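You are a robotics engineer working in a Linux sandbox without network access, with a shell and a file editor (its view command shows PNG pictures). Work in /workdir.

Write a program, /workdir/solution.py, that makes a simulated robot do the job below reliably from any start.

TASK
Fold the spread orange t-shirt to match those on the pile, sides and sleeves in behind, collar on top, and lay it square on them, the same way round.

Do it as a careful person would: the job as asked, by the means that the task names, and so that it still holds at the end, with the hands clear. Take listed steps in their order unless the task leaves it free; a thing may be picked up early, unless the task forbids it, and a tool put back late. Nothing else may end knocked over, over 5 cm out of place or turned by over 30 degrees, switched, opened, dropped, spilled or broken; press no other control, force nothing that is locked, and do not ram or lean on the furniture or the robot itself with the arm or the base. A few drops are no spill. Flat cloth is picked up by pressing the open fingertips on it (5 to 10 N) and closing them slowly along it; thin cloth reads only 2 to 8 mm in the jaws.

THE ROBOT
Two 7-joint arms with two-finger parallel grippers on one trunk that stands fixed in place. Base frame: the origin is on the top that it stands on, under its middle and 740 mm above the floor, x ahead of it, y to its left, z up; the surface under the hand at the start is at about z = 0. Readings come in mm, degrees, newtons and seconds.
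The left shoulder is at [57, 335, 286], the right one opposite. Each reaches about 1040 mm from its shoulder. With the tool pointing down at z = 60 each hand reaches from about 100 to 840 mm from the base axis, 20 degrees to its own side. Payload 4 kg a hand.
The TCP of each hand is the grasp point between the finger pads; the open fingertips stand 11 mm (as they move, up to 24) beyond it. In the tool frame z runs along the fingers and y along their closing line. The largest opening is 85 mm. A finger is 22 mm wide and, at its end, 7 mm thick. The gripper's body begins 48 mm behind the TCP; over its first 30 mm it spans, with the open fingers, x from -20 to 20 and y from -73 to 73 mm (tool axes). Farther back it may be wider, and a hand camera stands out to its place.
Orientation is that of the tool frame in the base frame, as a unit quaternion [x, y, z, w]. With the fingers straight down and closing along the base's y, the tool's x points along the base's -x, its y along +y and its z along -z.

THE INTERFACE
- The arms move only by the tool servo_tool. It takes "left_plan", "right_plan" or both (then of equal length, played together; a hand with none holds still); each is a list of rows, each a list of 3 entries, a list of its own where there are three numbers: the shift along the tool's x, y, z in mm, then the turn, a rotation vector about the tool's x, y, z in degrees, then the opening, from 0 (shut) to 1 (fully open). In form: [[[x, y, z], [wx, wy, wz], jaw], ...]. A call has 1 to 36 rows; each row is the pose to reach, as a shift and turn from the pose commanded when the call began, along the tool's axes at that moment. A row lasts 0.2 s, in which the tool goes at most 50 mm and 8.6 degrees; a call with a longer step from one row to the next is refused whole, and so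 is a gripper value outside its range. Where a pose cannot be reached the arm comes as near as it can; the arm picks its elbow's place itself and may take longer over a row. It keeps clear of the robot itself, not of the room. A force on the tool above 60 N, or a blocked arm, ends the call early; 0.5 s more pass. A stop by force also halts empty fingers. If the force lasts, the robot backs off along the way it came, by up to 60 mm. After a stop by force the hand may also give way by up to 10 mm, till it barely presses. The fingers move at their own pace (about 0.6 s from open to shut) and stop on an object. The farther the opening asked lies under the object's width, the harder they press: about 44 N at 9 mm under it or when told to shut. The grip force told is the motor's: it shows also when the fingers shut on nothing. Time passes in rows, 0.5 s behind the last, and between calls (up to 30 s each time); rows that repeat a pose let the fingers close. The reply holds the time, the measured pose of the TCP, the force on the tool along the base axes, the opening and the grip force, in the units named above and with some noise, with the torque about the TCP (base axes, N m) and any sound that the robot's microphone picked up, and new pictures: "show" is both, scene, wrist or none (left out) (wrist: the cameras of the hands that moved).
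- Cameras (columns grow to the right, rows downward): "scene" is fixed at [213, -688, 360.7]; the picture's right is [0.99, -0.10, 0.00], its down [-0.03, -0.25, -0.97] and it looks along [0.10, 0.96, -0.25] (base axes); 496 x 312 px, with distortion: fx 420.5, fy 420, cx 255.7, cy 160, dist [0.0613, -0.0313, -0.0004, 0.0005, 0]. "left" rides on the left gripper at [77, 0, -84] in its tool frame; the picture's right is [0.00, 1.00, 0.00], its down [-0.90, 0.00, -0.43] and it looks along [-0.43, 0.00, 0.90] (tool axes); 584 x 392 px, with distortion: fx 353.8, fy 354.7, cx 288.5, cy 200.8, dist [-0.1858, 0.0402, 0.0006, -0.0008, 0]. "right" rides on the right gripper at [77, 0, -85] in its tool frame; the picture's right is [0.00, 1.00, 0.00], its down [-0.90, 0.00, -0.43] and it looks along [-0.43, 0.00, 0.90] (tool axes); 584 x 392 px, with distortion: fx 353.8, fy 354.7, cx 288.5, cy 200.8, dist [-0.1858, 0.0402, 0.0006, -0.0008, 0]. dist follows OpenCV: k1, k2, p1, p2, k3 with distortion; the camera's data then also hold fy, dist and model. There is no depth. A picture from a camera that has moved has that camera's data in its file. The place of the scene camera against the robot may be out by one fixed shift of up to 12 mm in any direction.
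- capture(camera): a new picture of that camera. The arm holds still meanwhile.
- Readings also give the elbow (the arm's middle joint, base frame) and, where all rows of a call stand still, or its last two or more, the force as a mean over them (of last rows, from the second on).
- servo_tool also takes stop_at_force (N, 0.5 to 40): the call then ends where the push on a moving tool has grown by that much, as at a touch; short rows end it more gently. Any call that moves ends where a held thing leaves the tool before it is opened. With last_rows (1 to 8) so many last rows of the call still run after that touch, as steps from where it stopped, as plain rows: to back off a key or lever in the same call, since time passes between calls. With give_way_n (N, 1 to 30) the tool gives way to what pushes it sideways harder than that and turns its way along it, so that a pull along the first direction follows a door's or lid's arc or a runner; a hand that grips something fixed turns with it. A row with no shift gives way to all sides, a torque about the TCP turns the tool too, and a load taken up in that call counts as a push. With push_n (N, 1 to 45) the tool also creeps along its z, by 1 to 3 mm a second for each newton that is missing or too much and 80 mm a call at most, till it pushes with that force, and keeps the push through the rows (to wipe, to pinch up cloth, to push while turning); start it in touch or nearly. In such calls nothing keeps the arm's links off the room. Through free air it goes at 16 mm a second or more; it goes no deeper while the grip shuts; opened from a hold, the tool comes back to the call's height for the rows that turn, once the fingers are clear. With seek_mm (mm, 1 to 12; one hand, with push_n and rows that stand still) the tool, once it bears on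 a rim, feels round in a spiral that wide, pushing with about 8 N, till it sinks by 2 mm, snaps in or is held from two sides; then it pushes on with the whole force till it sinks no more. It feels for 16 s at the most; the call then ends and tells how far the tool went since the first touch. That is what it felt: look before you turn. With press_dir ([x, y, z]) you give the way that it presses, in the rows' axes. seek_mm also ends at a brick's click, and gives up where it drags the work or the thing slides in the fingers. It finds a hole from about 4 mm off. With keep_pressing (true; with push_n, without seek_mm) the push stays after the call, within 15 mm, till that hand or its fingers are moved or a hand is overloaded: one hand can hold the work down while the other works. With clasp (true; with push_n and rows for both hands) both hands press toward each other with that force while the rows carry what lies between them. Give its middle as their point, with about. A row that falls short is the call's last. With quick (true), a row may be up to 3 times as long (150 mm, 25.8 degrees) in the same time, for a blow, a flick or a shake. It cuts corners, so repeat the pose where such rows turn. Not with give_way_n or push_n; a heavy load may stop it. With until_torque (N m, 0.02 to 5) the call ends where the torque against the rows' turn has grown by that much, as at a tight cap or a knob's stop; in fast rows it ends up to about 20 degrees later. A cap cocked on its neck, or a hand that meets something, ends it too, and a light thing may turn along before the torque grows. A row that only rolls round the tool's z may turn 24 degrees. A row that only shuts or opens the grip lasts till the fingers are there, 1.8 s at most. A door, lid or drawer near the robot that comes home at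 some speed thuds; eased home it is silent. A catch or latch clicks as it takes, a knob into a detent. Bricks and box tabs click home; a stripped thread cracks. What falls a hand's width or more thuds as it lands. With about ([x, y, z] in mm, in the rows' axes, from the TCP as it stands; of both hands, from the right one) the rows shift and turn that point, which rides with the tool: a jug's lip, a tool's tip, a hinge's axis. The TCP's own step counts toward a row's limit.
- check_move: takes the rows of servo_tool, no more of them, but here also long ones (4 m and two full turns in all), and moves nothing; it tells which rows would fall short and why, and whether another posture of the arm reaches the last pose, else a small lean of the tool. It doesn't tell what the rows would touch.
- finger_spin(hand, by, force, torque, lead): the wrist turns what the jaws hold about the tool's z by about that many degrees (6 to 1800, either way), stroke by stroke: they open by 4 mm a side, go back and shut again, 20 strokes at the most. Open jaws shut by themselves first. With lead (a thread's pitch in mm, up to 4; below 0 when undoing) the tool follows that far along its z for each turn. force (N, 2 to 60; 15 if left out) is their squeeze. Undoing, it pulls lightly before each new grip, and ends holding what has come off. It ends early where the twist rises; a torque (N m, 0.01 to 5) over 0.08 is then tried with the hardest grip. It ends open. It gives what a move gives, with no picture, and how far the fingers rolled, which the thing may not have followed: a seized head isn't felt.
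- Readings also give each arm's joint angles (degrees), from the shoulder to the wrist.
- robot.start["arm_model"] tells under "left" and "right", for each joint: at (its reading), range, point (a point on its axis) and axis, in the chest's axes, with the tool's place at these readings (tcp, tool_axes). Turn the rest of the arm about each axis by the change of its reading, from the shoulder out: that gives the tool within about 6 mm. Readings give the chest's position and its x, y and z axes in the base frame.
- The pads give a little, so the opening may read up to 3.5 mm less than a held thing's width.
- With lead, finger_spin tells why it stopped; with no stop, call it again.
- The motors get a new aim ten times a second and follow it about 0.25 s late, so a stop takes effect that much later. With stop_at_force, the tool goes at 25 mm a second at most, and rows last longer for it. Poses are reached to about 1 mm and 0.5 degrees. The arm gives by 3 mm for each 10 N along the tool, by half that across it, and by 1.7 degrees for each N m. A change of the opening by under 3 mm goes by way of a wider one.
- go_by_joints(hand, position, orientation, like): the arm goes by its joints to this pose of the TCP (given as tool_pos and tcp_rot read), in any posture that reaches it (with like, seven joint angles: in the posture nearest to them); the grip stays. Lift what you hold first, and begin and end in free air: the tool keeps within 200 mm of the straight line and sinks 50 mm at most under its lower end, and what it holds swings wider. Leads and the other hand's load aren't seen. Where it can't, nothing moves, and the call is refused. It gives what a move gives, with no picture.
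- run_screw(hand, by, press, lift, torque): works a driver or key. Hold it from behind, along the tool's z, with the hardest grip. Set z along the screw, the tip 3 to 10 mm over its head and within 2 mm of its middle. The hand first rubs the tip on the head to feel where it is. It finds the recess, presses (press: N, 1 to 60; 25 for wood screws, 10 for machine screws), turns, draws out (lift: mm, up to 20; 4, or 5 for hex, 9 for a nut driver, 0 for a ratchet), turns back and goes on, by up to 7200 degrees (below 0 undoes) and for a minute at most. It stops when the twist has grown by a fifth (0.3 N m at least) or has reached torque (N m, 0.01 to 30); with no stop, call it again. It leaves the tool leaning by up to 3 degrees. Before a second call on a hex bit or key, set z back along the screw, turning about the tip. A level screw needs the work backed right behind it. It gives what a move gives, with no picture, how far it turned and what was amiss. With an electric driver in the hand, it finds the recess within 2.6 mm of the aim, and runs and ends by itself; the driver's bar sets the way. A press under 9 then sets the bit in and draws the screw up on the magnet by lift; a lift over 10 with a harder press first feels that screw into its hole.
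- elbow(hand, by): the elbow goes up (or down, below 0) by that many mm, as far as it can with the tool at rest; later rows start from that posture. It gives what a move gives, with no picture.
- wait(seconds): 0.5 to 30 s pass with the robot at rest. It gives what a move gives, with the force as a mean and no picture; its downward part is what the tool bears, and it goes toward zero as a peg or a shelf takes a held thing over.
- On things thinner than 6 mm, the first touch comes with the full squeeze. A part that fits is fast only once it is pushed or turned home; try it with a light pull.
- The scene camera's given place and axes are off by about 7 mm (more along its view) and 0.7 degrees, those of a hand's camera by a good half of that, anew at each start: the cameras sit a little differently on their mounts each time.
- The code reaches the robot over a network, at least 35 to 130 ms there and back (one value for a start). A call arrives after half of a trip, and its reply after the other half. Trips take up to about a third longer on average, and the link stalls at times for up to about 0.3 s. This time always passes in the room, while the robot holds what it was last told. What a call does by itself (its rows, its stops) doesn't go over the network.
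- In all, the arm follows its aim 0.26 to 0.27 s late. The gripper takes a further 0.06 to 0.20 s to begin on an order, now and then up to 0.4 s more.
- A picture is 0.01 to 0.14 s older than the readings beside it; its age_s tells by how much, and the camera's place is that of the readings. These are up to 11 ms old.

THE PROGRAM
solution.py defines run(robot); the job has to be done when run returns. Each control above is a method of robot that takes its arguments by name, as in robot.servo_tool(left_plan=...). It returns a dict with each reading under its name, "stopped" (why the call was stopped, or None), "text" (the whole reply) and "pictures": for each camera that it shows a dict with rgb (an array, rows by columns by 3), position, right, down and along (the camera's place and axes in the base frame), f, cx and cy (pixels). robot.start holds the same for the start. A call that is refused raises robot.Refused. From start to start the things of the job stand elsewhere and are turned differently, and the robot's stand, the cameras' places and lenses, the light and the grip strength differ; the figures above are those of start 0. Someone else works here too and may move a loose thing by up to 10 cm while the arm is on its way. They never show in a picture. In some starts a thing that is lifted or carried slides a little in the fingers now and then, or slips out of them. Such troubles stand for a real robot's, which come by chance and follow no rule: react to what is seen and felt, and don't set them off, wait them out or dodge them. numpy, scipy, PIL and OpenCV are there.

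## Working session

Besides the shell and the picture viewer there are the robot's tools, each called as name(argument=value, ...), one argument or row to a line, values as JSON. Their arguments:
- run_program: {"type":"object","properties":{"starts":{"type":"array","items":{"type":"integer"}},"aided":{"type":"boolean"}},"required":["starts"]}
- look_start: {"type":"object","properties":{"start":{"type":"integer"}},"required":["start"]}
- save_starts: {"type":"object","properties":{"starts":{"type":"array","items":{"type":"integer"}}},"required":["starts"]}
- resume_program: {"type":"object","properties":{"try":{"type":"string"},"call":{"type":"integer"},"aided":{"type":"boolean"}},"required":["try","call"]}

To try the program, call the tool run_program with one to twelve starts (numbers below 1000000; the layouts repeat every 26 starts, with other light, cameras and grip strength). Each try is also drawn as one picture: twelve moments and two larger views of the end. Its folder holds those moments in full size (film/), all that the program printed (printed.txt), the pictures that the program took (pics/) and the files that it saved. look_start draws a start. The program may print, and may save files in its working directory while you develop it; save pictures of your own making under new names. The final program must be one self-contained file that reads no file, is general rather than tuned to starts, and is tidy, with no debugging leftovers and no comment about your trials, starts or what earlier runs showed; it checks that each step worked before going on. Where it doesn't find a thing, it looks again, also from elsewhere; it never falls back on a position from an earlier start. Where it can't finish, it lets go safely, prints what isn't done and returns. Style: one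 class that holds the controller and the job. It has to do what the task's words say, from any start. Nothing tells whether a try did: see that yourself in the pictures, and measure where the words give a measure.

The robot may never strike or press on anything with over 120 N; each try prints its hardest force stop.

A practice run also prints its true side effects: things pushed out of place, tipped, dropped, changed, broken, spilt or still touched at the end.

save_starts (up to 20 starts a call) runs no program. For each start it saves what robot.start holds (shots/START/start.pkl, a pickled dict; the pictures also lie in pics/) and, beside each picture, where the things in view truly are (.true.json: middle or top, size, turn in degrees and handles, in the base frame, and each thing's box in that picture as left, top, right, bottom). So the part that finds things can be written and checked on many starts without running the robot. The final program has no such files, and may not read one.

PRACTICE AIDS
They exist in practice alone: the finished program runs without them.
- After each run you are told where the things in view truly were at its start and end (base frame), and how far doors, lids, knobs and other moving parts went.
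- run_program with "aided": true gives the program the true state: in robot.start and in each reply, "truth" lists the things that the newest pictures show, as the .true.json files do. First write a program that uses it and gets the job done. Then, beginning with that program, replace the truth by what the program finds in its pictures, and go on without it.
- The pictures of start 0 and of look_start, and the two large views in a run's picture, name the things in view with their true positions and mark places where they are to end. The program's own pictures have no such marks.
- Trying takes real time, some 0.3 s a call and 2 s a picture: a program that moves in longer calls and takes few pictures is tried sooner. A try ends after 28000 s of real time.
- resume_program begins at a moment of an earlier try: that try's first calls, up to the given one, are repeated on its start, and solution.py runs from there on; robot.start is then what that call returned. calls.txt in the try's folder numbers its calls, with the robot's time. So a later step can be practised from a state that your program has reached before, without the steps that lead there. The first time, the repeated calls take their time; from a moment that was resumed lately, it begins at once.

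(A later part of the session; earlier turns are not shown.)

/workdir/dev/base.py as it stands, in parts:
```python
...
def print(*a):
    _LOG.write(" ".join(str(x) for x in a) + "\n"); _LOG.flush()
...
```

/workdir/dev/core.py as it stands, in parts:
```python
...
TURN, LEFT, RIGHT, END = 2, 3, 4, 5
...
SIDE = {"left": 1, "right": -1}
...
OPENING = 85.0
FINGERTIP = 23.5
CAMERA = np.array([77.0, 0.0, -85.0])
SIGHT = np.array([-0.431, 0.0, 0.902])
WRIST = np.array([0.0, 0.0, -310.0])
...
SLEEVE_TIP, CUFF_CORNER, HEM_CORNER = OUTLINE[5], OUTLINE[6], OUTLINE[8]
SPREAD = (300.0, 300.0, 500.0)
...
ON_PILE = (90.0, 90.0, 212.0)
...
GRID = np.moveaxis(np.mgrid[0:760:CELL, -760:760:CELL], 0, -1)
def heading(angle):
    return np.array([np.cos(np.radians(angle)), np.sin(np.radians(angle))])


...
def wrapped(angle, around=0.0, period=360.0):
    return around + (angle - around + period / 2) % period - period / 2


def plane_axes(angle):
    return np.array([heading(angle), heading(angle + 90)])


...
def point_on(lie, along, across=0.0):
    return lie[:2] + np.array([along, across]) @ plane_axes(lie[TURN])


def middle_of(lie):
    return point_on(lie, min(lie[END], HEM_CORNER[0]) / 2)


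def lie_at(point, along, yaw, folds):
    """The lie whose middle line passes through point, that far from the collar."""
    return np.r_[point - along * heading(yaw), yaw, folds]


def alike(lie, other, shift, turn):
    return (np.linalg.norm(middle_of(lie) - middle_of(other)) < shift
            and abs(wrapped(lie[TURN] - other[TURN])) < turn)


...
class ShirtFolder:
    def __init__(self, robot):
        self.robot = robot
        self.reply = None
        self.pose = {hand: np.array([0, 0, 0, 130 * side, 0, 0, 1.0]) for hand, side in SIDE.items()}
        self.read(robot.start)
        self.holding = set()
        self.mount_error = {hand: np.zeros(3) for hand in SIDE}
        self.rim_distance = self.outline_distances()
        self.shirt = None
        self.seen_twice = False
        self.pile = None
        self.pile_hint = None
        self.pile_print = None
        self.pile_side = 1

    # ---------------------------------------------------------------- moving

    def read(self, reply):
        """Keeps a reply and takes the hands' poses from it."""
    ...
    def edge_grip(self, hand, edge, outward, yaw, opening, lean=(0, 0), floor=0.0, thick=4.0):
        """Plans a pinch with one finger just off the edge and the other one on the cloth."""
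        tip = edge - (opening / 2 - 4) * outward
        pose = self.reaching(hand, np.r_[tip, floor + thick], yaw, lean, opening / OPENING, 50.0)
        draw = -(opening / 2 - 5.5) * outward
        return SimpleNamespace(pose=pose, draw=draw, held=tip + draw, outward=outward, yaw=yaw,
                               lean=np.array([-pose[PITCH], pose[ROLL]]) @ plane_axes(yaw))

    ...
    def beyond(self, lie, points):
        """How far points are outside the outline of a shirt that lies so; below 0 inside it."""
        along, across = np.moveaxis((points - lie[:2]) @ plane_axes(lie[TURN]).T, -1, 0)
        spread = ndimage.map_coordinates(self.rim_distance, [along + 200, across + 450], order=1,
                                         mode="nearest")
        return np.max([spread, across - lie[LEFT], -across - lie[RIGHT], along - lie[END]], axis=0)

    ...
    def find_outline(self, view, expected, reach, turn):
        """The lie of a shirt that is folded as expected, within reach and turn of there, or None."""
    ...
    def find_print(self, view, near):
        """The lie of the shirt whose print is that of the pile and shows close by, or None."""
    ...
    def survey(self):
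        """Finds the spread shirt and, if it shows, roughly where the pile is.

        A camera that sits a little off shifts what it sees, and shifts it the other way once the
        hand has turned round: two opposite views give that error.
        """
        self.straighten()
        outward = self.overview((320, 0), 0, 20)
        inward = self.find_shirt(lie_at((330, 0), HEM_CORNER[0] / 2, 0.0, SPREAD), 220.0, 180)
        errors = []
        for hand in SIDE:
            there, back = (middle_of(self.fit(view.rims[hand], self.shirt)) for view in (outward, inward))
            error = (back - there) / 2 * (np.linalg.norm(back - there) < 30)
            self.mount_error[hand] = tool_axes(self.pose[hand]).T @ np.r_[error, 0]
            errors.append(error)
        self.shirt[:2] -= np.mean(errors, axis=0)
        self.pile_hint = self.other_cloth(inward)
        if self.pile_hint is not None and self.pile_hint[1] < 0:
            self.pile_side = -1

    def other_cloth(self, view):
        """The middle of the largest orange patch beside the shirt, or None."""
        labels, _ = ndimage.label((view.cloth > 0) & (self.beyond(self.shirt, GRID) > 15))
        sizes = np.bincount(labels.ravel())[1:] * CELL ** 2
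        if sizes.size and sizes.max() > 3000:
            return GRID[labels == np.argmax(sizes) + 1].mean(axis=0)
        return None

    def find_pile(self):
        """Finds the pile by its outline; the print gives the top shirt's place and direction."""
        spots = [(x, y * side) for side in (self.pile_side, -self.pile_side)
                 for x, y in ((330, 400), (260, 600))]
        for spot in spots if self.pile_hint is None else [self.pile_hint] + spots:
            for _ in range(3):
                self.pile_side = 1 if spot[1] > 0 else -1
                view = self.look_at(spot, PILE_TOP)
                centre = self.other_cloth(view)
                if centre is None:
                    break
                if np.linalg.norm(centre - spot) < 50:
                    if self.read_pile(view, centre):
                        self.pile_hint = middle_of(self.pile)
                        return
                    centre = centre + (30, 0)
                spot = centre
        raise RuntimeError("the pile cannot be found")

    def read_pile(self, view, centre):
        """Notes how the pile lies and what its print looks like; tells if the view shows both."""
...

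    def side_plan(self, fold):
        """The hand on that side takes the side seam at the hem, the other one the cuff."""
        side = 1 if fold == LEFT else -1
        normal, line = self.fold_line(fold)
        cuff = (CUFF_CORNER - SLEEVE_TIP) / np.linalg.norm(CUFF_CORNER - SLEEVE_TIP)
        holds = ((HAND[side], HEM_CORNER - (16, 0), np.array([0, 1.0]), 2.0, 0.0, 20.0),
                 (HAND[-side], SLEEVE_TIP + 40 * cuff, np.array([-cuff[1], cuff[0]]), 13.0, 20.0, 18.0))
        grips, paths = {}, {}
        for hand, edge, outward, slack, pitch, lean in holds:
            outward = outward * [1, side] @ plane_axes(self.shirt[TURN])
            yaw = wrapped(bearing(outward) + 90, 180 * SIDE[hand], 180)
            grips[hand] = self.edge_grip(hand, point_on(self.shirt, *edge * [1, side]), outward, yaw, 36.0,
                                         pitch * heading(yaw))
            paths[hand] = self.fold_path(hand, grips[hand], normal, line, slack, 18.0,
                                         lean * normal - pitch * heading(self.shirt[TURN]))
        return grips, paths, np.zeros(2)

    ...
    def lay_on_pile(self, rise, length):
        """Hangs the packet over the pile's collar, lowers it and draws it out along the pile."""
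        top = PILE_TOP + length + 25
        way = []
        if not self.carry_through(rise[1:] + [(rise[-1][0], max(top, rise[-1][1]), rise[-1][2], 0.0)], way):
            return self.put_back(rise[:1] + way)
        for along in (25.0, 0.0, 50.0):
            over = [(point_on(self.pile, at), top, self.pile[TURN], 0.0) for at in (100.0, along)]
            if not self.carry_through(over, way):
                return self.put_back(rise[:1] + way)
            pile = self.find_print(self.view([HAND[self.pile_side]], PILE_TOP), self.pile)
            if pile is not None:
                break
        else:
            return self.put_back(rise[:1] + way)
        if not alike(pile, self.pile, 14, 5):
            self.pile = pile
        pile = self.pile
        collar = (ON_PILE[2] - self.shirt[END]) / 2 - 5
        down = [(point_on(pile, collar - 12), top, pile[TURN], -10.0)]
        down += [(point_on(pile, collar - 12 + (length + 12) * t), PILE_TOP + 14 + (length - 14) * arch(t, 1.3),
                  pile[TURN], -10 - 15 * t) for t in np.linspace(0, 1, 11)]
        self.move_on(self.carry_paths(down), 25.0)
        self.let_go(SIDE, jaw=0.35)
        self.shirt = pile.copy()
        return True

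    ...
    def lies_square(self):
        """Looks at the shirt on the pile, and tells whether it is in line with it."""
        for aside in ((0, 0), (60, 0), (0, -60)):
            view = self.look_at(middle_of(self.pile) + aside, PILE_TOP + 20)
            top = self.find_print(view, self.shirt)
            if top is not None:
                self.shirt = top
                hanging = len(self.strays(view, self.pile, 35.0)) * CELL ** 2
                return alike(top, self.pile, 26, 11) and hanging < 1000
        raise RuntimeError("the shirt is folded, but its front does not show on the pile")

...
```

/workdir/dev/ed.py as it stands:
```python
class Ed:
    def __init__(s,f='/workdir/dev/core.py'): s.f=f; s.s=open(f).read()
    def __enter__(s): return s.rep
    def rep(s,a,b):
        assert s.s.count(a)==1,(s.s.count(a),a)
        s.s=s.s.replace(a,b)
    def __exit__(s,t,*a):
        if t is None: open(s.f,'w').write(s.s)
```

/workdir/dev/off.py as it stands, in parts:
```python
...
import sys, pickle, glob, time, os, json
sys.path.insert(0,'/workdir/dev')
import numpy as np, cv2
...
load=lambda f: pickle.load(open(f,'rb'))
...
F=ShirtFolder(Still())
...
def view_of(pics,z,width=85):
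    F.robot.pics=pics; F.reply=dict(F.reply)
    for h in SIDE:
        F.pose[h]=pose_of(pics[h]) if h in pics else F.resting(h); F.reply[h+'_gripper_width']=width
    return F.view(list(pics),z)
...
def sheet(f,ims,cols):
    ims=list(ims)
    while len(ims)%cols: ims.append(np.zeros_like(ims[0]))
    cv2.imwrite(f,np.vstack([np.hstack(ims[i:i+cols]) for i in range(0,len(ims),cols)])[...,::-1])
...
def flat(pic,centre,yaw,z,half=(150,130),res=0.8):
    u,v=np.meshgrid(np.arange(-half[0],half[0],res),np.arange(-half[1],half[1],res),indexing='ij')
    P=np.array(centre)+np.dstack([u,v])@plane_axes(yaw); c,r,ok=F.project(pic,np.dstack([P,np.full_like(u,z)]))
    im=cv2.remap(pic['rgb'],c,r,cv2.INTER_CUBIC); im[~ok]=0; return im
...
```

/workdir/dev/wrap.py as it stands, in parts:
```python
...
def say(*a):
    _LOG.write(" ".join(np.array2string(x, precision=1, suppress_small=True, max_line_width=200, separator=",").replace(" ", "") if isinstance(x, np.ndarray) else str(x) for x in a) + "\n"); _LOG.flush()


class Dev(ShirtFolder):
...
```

View /workdir/tmp/o.png

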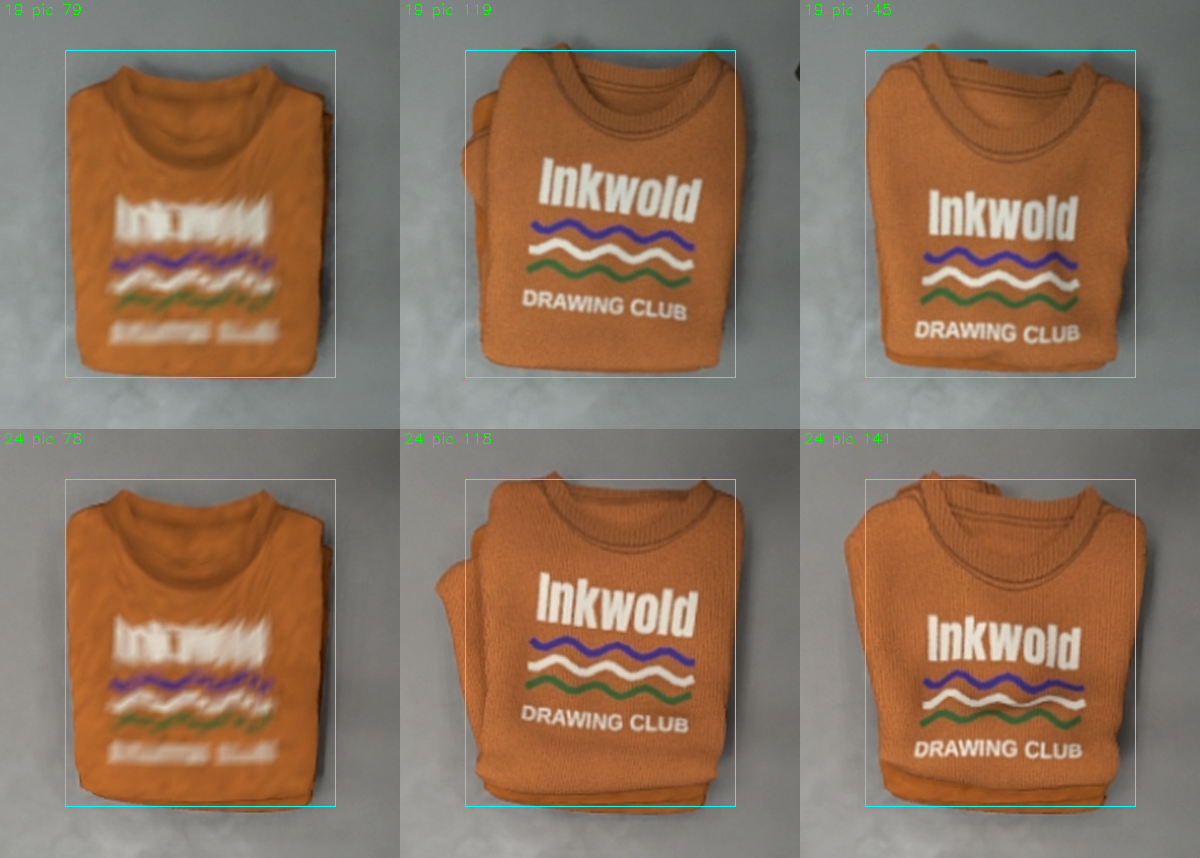

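View /workdir/runs/017_start18/film.png

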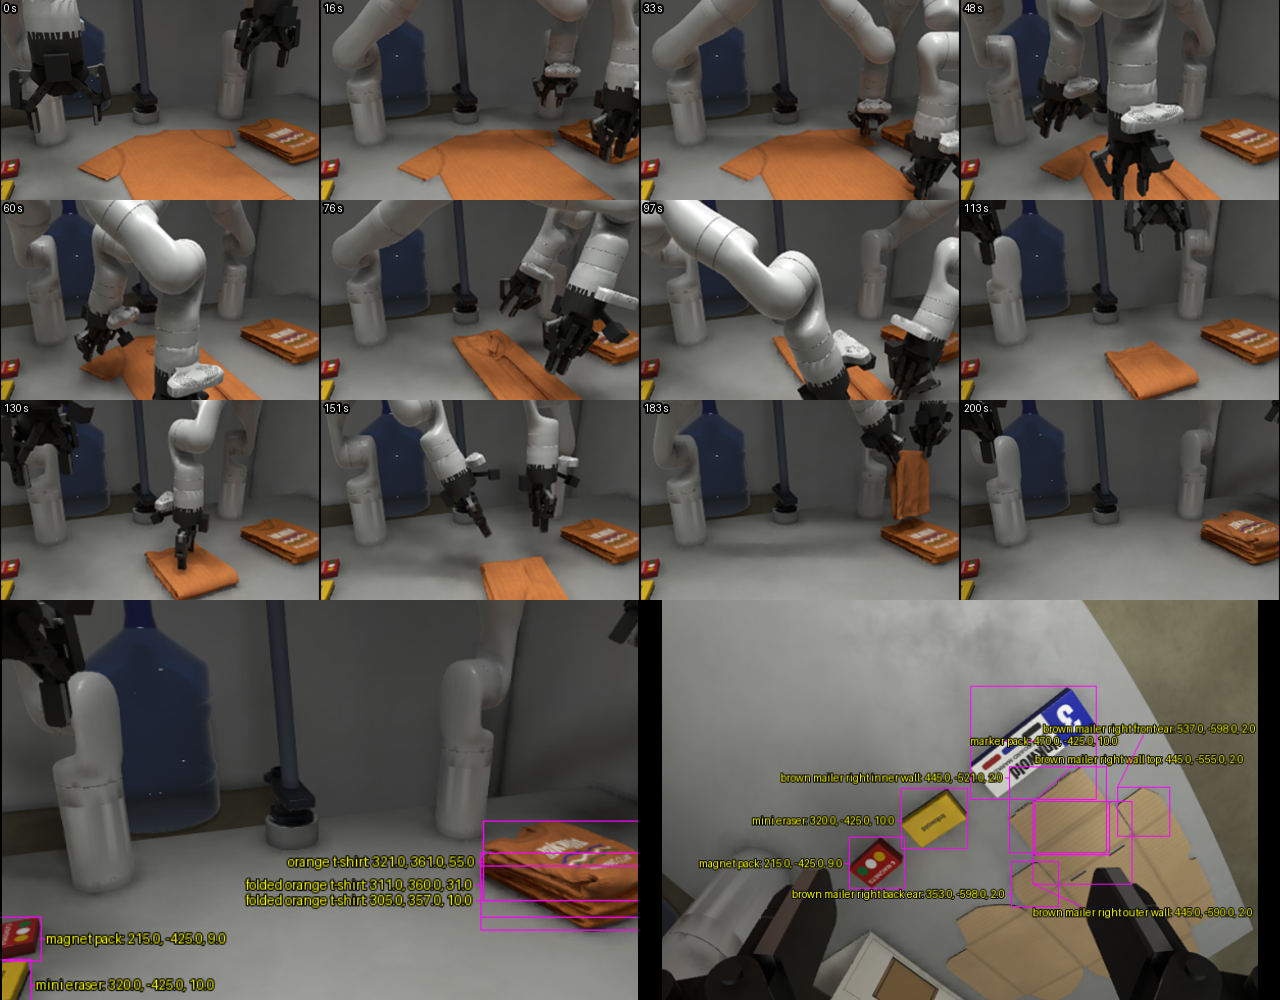

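```bash
cd /workdir; cat > tmp/p18.py <<'EOF'
import sys; sys.path.insert(0,'/workdir/dev')
from off import *
from PIL import Image
def pic(f):
    p={k:(np.array(v) if isinstance(v,list) else v) for k,v in json.load(open(f[:-4]+'.json')).items()}; p['rgb']=np.array(Image.open(f).convert('RGB')); return p
ims=[]
for k in ('007_left','011_left','012_right','029_left','051_left','077_left'):
    p=pic(f'/workdir/runs/017_start18/pics/{k}.png')
    im=flat(p,(306,353),14,42,half=(190,200),res=1.0).copy()
    im=np.clip(im*1.2,0,255).astype('u1')
    cv2.rectangle(im,(int((200-94.5)),int((190-114.5))),(int((200+94.5)),int((190+114.5))),(0,255,255),1)
    cv2.putText(im,k,(3,14),0,.5,(0,255,0)); ims.append(im)
sheet('/workdir/tmp/o.png',ims,3)
# first-lay offsets by the print
T={13:(317,334,118),14:(414,472,86),15:(312,453,97),16:(269,449,93),17:(363,382,75),18:(311,360,105),19:(361,387,89),20:(316,478,87),21:(341,411,100),22:(374,346,111),23:(405,447,60),24:(355,476,90)}
for n,(x,y,t) in T.items():
    fs=sorted(glob.glob(f'/workdir/runs/017_start{n}/pics/*_left.png'))
    F.shirt=np.array([900,0,0,87,87,220.]); F.mount_error={h:np.zeros(3) for h in SIDE}
    v=view_of({'left':pic(fs[9])},42); assert F.read_pile(v,np.array([x,y],float)),(n,fs[9])
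    out=[]
    for f in fs[13::2]:
        v=view_of({'left':pic(f)},62); top=F.find_print(v,F.pile)
        out.append(np.r_[plane_axes(F.pile[2])@(middle_of(top)-middle_of(F.pile)),top[2]-F.pile[2]])
    print(n,round(F.pile[2]),*out)
import re
for r in sorted(glob.glob('/workdir/runs/016_*')):
    l=open(r+'/log.txt').read().strip().split('\n')[-1]; a,b=[np.array(eval(s)) for s in re.findall(r'\[[^\]]*\]',l)[:2]]
    print(r[-3:],round(b[2]),np.r_[plane_axes(b[2])@(middle_of(a)-middle_of(b)),a[2]-b[2]])
EOF
python3 tmp/p18.py
```

```text
13 28 [-13.7   6.4  -3. ]
14 -5 [-6.  -0.3  0.5]
15 7 [-10.   -0.2   3. ]
16 2 [-14.   8.   0.]
17 -16 [-20.   -0.5   0.5]
18 15 [-6.1  0.3  2.5]
19 -1 [-20.1  18.5  -7. ] [-1.7  7.5 -2.5]
20 -4 [-18.   -1.3   1.5]
21 10 [-6.  -1.3  2. ]
22 22 [-16.1   7.6   0.5]
23 -31 [-17.4   9.9  -4.5]
24 -1 [-22.6  17.3  -5.5] [-1.6  9.5 -2.5]
365 -31 [-11.8   5.6  -2. ]
366 -28 [1.9 5.7 0.5]
367 10 [-9.8  5.8 -2.5]
368 -8 [-9.7  7.9 -2.5]
369 32 [-7.5  7.5 -5. ]
370 -11 [-0.3  4.3  3. ]
371 -23 [-11.9  -5.6   2. ]
372 18 [-17.5   9.   -3.5]
373 33 [-15.3  10.2  -5. ]
374 -13 [-2.1  0.3  3. ]
375 12 [-15.3  14.4  -3. ]
376 11 [-7.2 12.8 -4. ]
```

View /workdir/tmp/o.png

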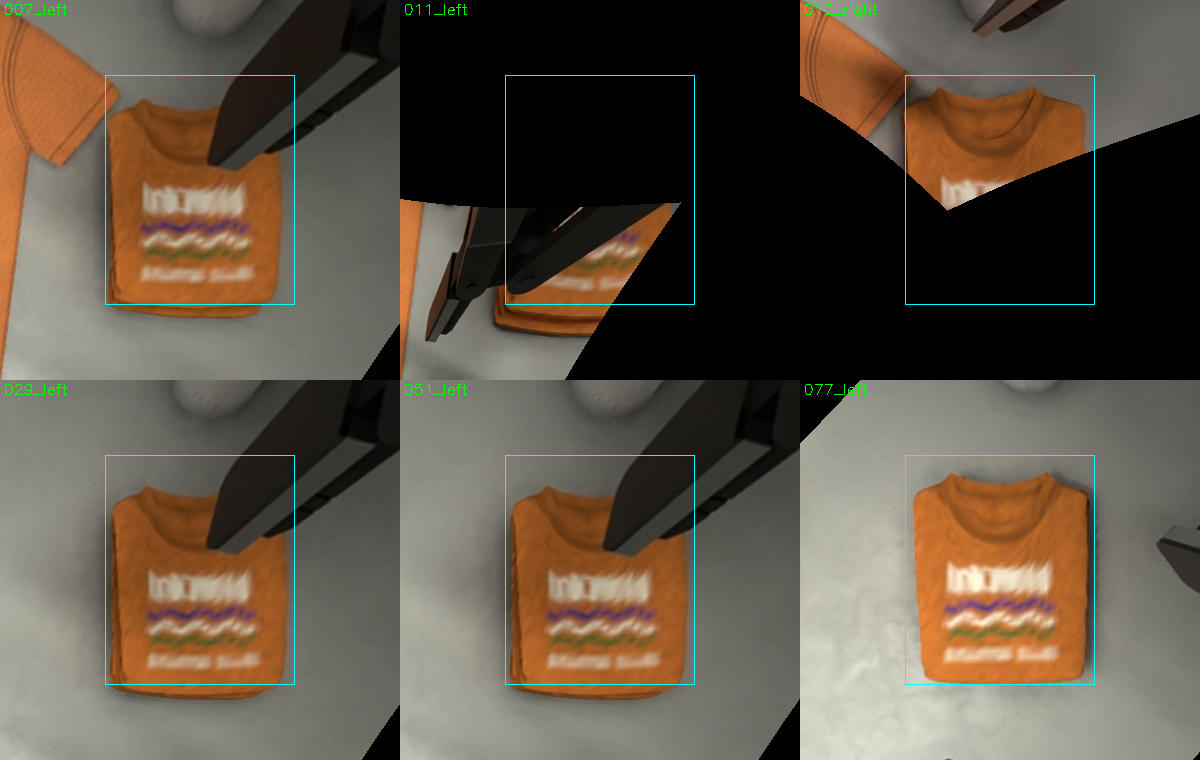

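```bash
cd /workdir; cat > tmp/gap.py <<'EOF'
import sys; sys.path.insert(0,'/workdir/dev')
from off import *
from PIL import Image
def pic(f):
    p={k:(np.array(v) if isinstance(v,list) else v) for k,v in json.load(open(f[:-4]+'.json')).items()}; p['rgb']=np.array(Image.open(f).convert('RGB')); return p
T={13:(317,334,118),14:(414,472,86),15:(312,453,97),16:(269,449,93),17:(363,382,75),18:(306,353,104),19:(361,387,89),20:(316,478,87),21:(341,411,100),22:(374,346,111),23:(405,447,60),24:(355,476,90),
365:(301,366,59),366:(305,359,62),367:(338,378,100),368:(311,382,83),369:(248,520,123),370:(247,517,80),371:(357,452,67),372:(378,298,109),373:(383,459,123),374:(237,510,77),375:(291,332,102),376:(271,394,101)}
cuff=(CUFF_CORNER-SLEEVE_TIP)/np.linalg.norm(CUFF_CORNER-SLEEVE_TIP)
for n,(x,y,t) in T.items():
    r=glob.glob(f'/workdir/runs/01[67]_start{n}')[0]
    L=sorted(glob.glob(r+'/pics/*_left.png')); R=sorted(glob.glob(r+'/pics/*_right.png'))
    F.mount_error={h:np.array([2.,-3,0]) for h in SIDE}
    v=view_of({'left':pic(L[2]),'right':pic(R[2])},3.)
    lie=F.find_outline(v,lie_at((330,0),224,0.,SPREAD),220.,180)
    pile=lie_at(np.array([x,y]),114,t-90,(94.5,94.5,229))
    other=GRID[ndimage.binary_opening((v.cloth>0)&(F.beyond(lie,GRID)>12),iterations=2)]
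    true=GRID[F.beyond(pile,GRID)<0]
    pts=[point_on(lie,*(SLEEVE_TIP+a*cuff)) for a in (40,55,70)]+[point_on(lie,*(HEM_CORNER-(16,0)))]
    print(n,'yaw',round(wrapped(lie[2])),'true',np.array([np.linalg.norm(true-p,axis=1).min() for p in pts]),'seen',np.array([np.linalg.norm(other-p,axis=1).min() if len(other) else -1 for p in pts]))
EOF
python3 tmp/gap.py
```

```text
13 yaw 9 true [ 49.7  38.2  30.  110.5] seen [ 53.7  47.6  43.1 132.1]
14 yaw 19 true [204.6 195.4 186.9  89.5] seen [208.1 199.6 191.8 101.3]
15 yaw 6 true [109.1 106.8 106.6 155.6] seen [157.2 152.  148.  167.7]
16 yaw 4 true [134.9 142.7 149.  222.4] seen [184.1 183.9 184.9 247.9]
17 yaw 9 true [135.  125.9 117.9  37.7] seen [142.5 134.4 127.5  49. ]
18 yaw 7 true [ 10.6   6.8  14.5 118.9] seen [ 30.5  34.7  41.8 138.7]
19 yaw 20 true [144.1 133.6 124.1  40.9] seen [147.5 139.4 132.5  56.9]
20 yaw 0 true [187.8 192.9 198.7 250.1] seen [216.9 218.  220.2 263.2]
21 yaw 9 true [114.6 113.1 113.5 161.8] seen [126.1 125.5 126.6 178.3]
22 yaw 9 true [123.4 112.3 102.2  85.3] seen [129.9 122.6 114.9 102.7]
23 yaw 4 true [180.6 179.5 178.2 151.6] seen [186.8 185.6 185.2 167.6]
24 yaw 3 true [106.7 106.9 109.1 152.4] seen [133.9 131.9 131.6 169. ]
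365 yaw 0 true [ 42.4  42.   41.2 201.2] seen [ 68.3  68.5  66.8 201.2]
366 yaw 4 true [117.9 117.5 116.2 179.1] seen [134.4 132.9 132.3 194.6]
367 yaw -3 true [113.  118.6 125.7 237.4] seen [125.6 131.  137.8 250.1]
368 yaw -1 true [125.7 131.9 137.6 202.8] seen [136.5 142.4 149.  220.9]
369 yaw 23 true [196.2 190.3 185.  191.2] seen [269.5 262.4 256.  215.1]
370 yaw 14 true [161.1 162.5 164.  186.5] seen [191.3 188.6 187.1 209.3]
371 yaw 17 true [184.6 179.7 175.8  54. ] seen [204.7 196.5 189.   69.3]
372 yaw 14 true [157.  146.  135.7  71.5] seen [155.5 146.8 139.1  90.5]
373 yaw 14 true [199.2 189.9 181.4 128. ] seen [202.8 194.4 186.8 139.6]
374 yaw 2 true [152.4 156.3 159.9 238.7] seen [182.4 182.1 183.1 262.2]
375 yaw 5 true [ 55.8  60.9  69.  163.5] seen [ 68.8  75.7  84.6 184.5]
376 yaw 10 true [126.3 128.4 132.2 192.2] seen [138.8 143.2 148.4 211.6]
```

```bash
cd /workdir; cat > tmp/ed22.py <<'EOF'
import sys; sys.path.insert(0,'/workdir/dev')
from ed import Ed
with Ed() as rep:
    rep('''        self.pile_hint = None
''','''        self.pile_patch = None
''')
    rep('''        self.pile_hint = self.other_cloth(inward)
        if self.pile_hint is not None and self.pile_hint[1] < 0:
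''','''        self.pile_patch = self.other_cloth(inward)
        if self.pile_patch is not None and self.pile_patch[:, 1].mean() < 0:
''')
    rep('''        """The middle of the largest orange patch beside the shirt, or None."""
''','''        """The points of the largest orange patch beside the shirt, or None."""
''')
    rep('''            return GRID[labels == np.argmax(sizes) + 1].mean(axis=0)
''','''            return GRID[labels == np.argmax(sizes) + 1]
''')
    rep('''        for spot in spots if self.pile_hint is None else [self.pile_hint] + spots:
''','''        for spot in spots if self.pile_patch is None else [self.pile_patch.mean(axis=0)] + spots:
''')
    rep('''                centre = self.other_cloth(view)
                if centre is None:
                    break
''','''                patch = self.other_cloth(view)
                if patch is None:
                    break
                centre = patch.mean(axis=0)
''')
    rep('''                        self.pile_hint = middle_of(self.pile)
''','''                        self.pile_patch = patch
''')
    rep('''    def side_plan(self, fold):
''','''    def clear_of_pile(self, edge, outward):
        """A point on the shirt's edge, moved onto the cloth if the fingers would touch the pile there."""
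        if self.pile_patch is None:
            return edge
        gap = np.linalg.norm(self.pile_patch - edge, axis=1).min()
        return edge - np.clip(FINGER_ROOM - gap, 0, 28) * outward

    def side_plan(self, fold):
''')
    rep('''            grips[hand] = self.edge_grip(hand, point_on(self.shirt, *edge * [1, side]), outward, yaw, 36.0,
                                         pitch * heading(yaw))
''','''            edge = self.clear_of_pile(point_on(self.shirt, *edge * [1, side]), outward)
            grips[hand] = self.edge_grip(hand, edge, outward, yaw, 36.0, pitch * heading(yaw))
''')
    rep('''FINGERTIP = 23.5
''','''FINGERTIP = 23.5
FINGER_ROOM = 54.0
''')
    rep('''        self.shirt = pile.copy()
''','''        self.shirt = lie_at(point_on(pile, collar), 0.0, pile[TURN], ON_PILE)
''')
    rep('''        """Looks at the shirt on the pile, and tells whether it is in line with it."""
''','''        """Looks at the shirt on the pile, and tells whether it lies in line, as it was laid."""
        aim = self.shirt
''')
    rep('''            top = self.find_print(view, self.shirt)
''','''            top = self.find_print(view, aim)
''')
    rep('''alike(top, self.pile, 26, 11)''','''alike(top, aim, 25, 11)''')
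EOF
python3 tmp/ed22.py; sed -n '/def stack/,/# ----.*the job/p' dev/core.py; python3 dev/sim.py 1 9 -3 2>&1 | tail -4
```

```text
    def stack(self):
        """Turns the packet over onto the pile, and lays it again if it is not in line."""
        for _ in range(4):
            self.find_pile()
            self.turn_round()
            if self.carry_over(0.0):
                break
            self.find_shirt_again()
        else:
            raise RuntimeError("the folded shirt cannot be carried to the pile")
        for tries_left in (2, 1, 0):
            if self.lies_square():
                return
            if tries_left:
                self.seen_twice = True
                self.carry_over(PILE_TOP)
        raise RuntimeError("the shirt is folded, but it does not lie square on the pile")

    # ---------------------------------------------------------------- the job
1 t 159.0 calls 71 views 13 [-1.9  2.   0. ]
9 t 153.6 calls 68 views 13 [-2.6 -0.9  0. ]
-3 t 158.2 calls 69 views 13 [-2.4  1.3 -0.1]
```

```bash
cd /workdir; cat > tmp/ed23.py <<'EOF'
import sys; sys.path.insert(0,'/workdir/dev')
from ed import Ed
with Ed() as rep:
    rep('''        self.shirt = lie_at(point_on(pile, collar), 0.0, pile[TURN], ON_PILE)
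''','''        self.shirt = self.aim = lie_at(point_on(pile, collar), 0.0, pile[TURN], ON_PILE)
''')
    rep('''        """Looks at the shirt on the pile, and tells whether it lies in line, as it was laid."""
        aim = self.shirt
''','''        """Looks at the shirt on the pile, and tells whether it lies in line, where it was aimed."""
''')
    rep('''            top = self.find_print(view, aim)
''','''            top = self.find_print(view, self.shirt)
''')
    rep('''alike(top, aim, 25, 11)''','''alike(top, self.aim, 25, 11)''')
    rep('''        self.pile_side = 1

''','''        self.pile_side = 1
        self.aim = None

''')
EOF
python3 tmp/ed23.py; cat >> dev/wrap.py <<'EOF'


def _clear(self, edge, outward):
    r = ShirtFolder.clear_of_pile(self, edge, outward)
    if np.linalg.norm(r - edge) > 0: say("DEEPER", round(np.linalg.norm(r - edge), 1))
    return r
Dev.clear_of_pile = _clear
EOF
python3 dev/sim.py 1 9 -3 2>&1 | tail -4; cat dev/core.py dev/wrap.py > solution.py; cp dev/core.py dev/core_018.py
```

```text
1 t 159.0 calls 71 views 13 [-1.9  2.   0. ]
9 t 153.6 calls 68 views 13 [-2.6 -0.9  0. ]
-3 t 158.2 calls 69 views 13 [-2.4  1.3 -0.1]
```

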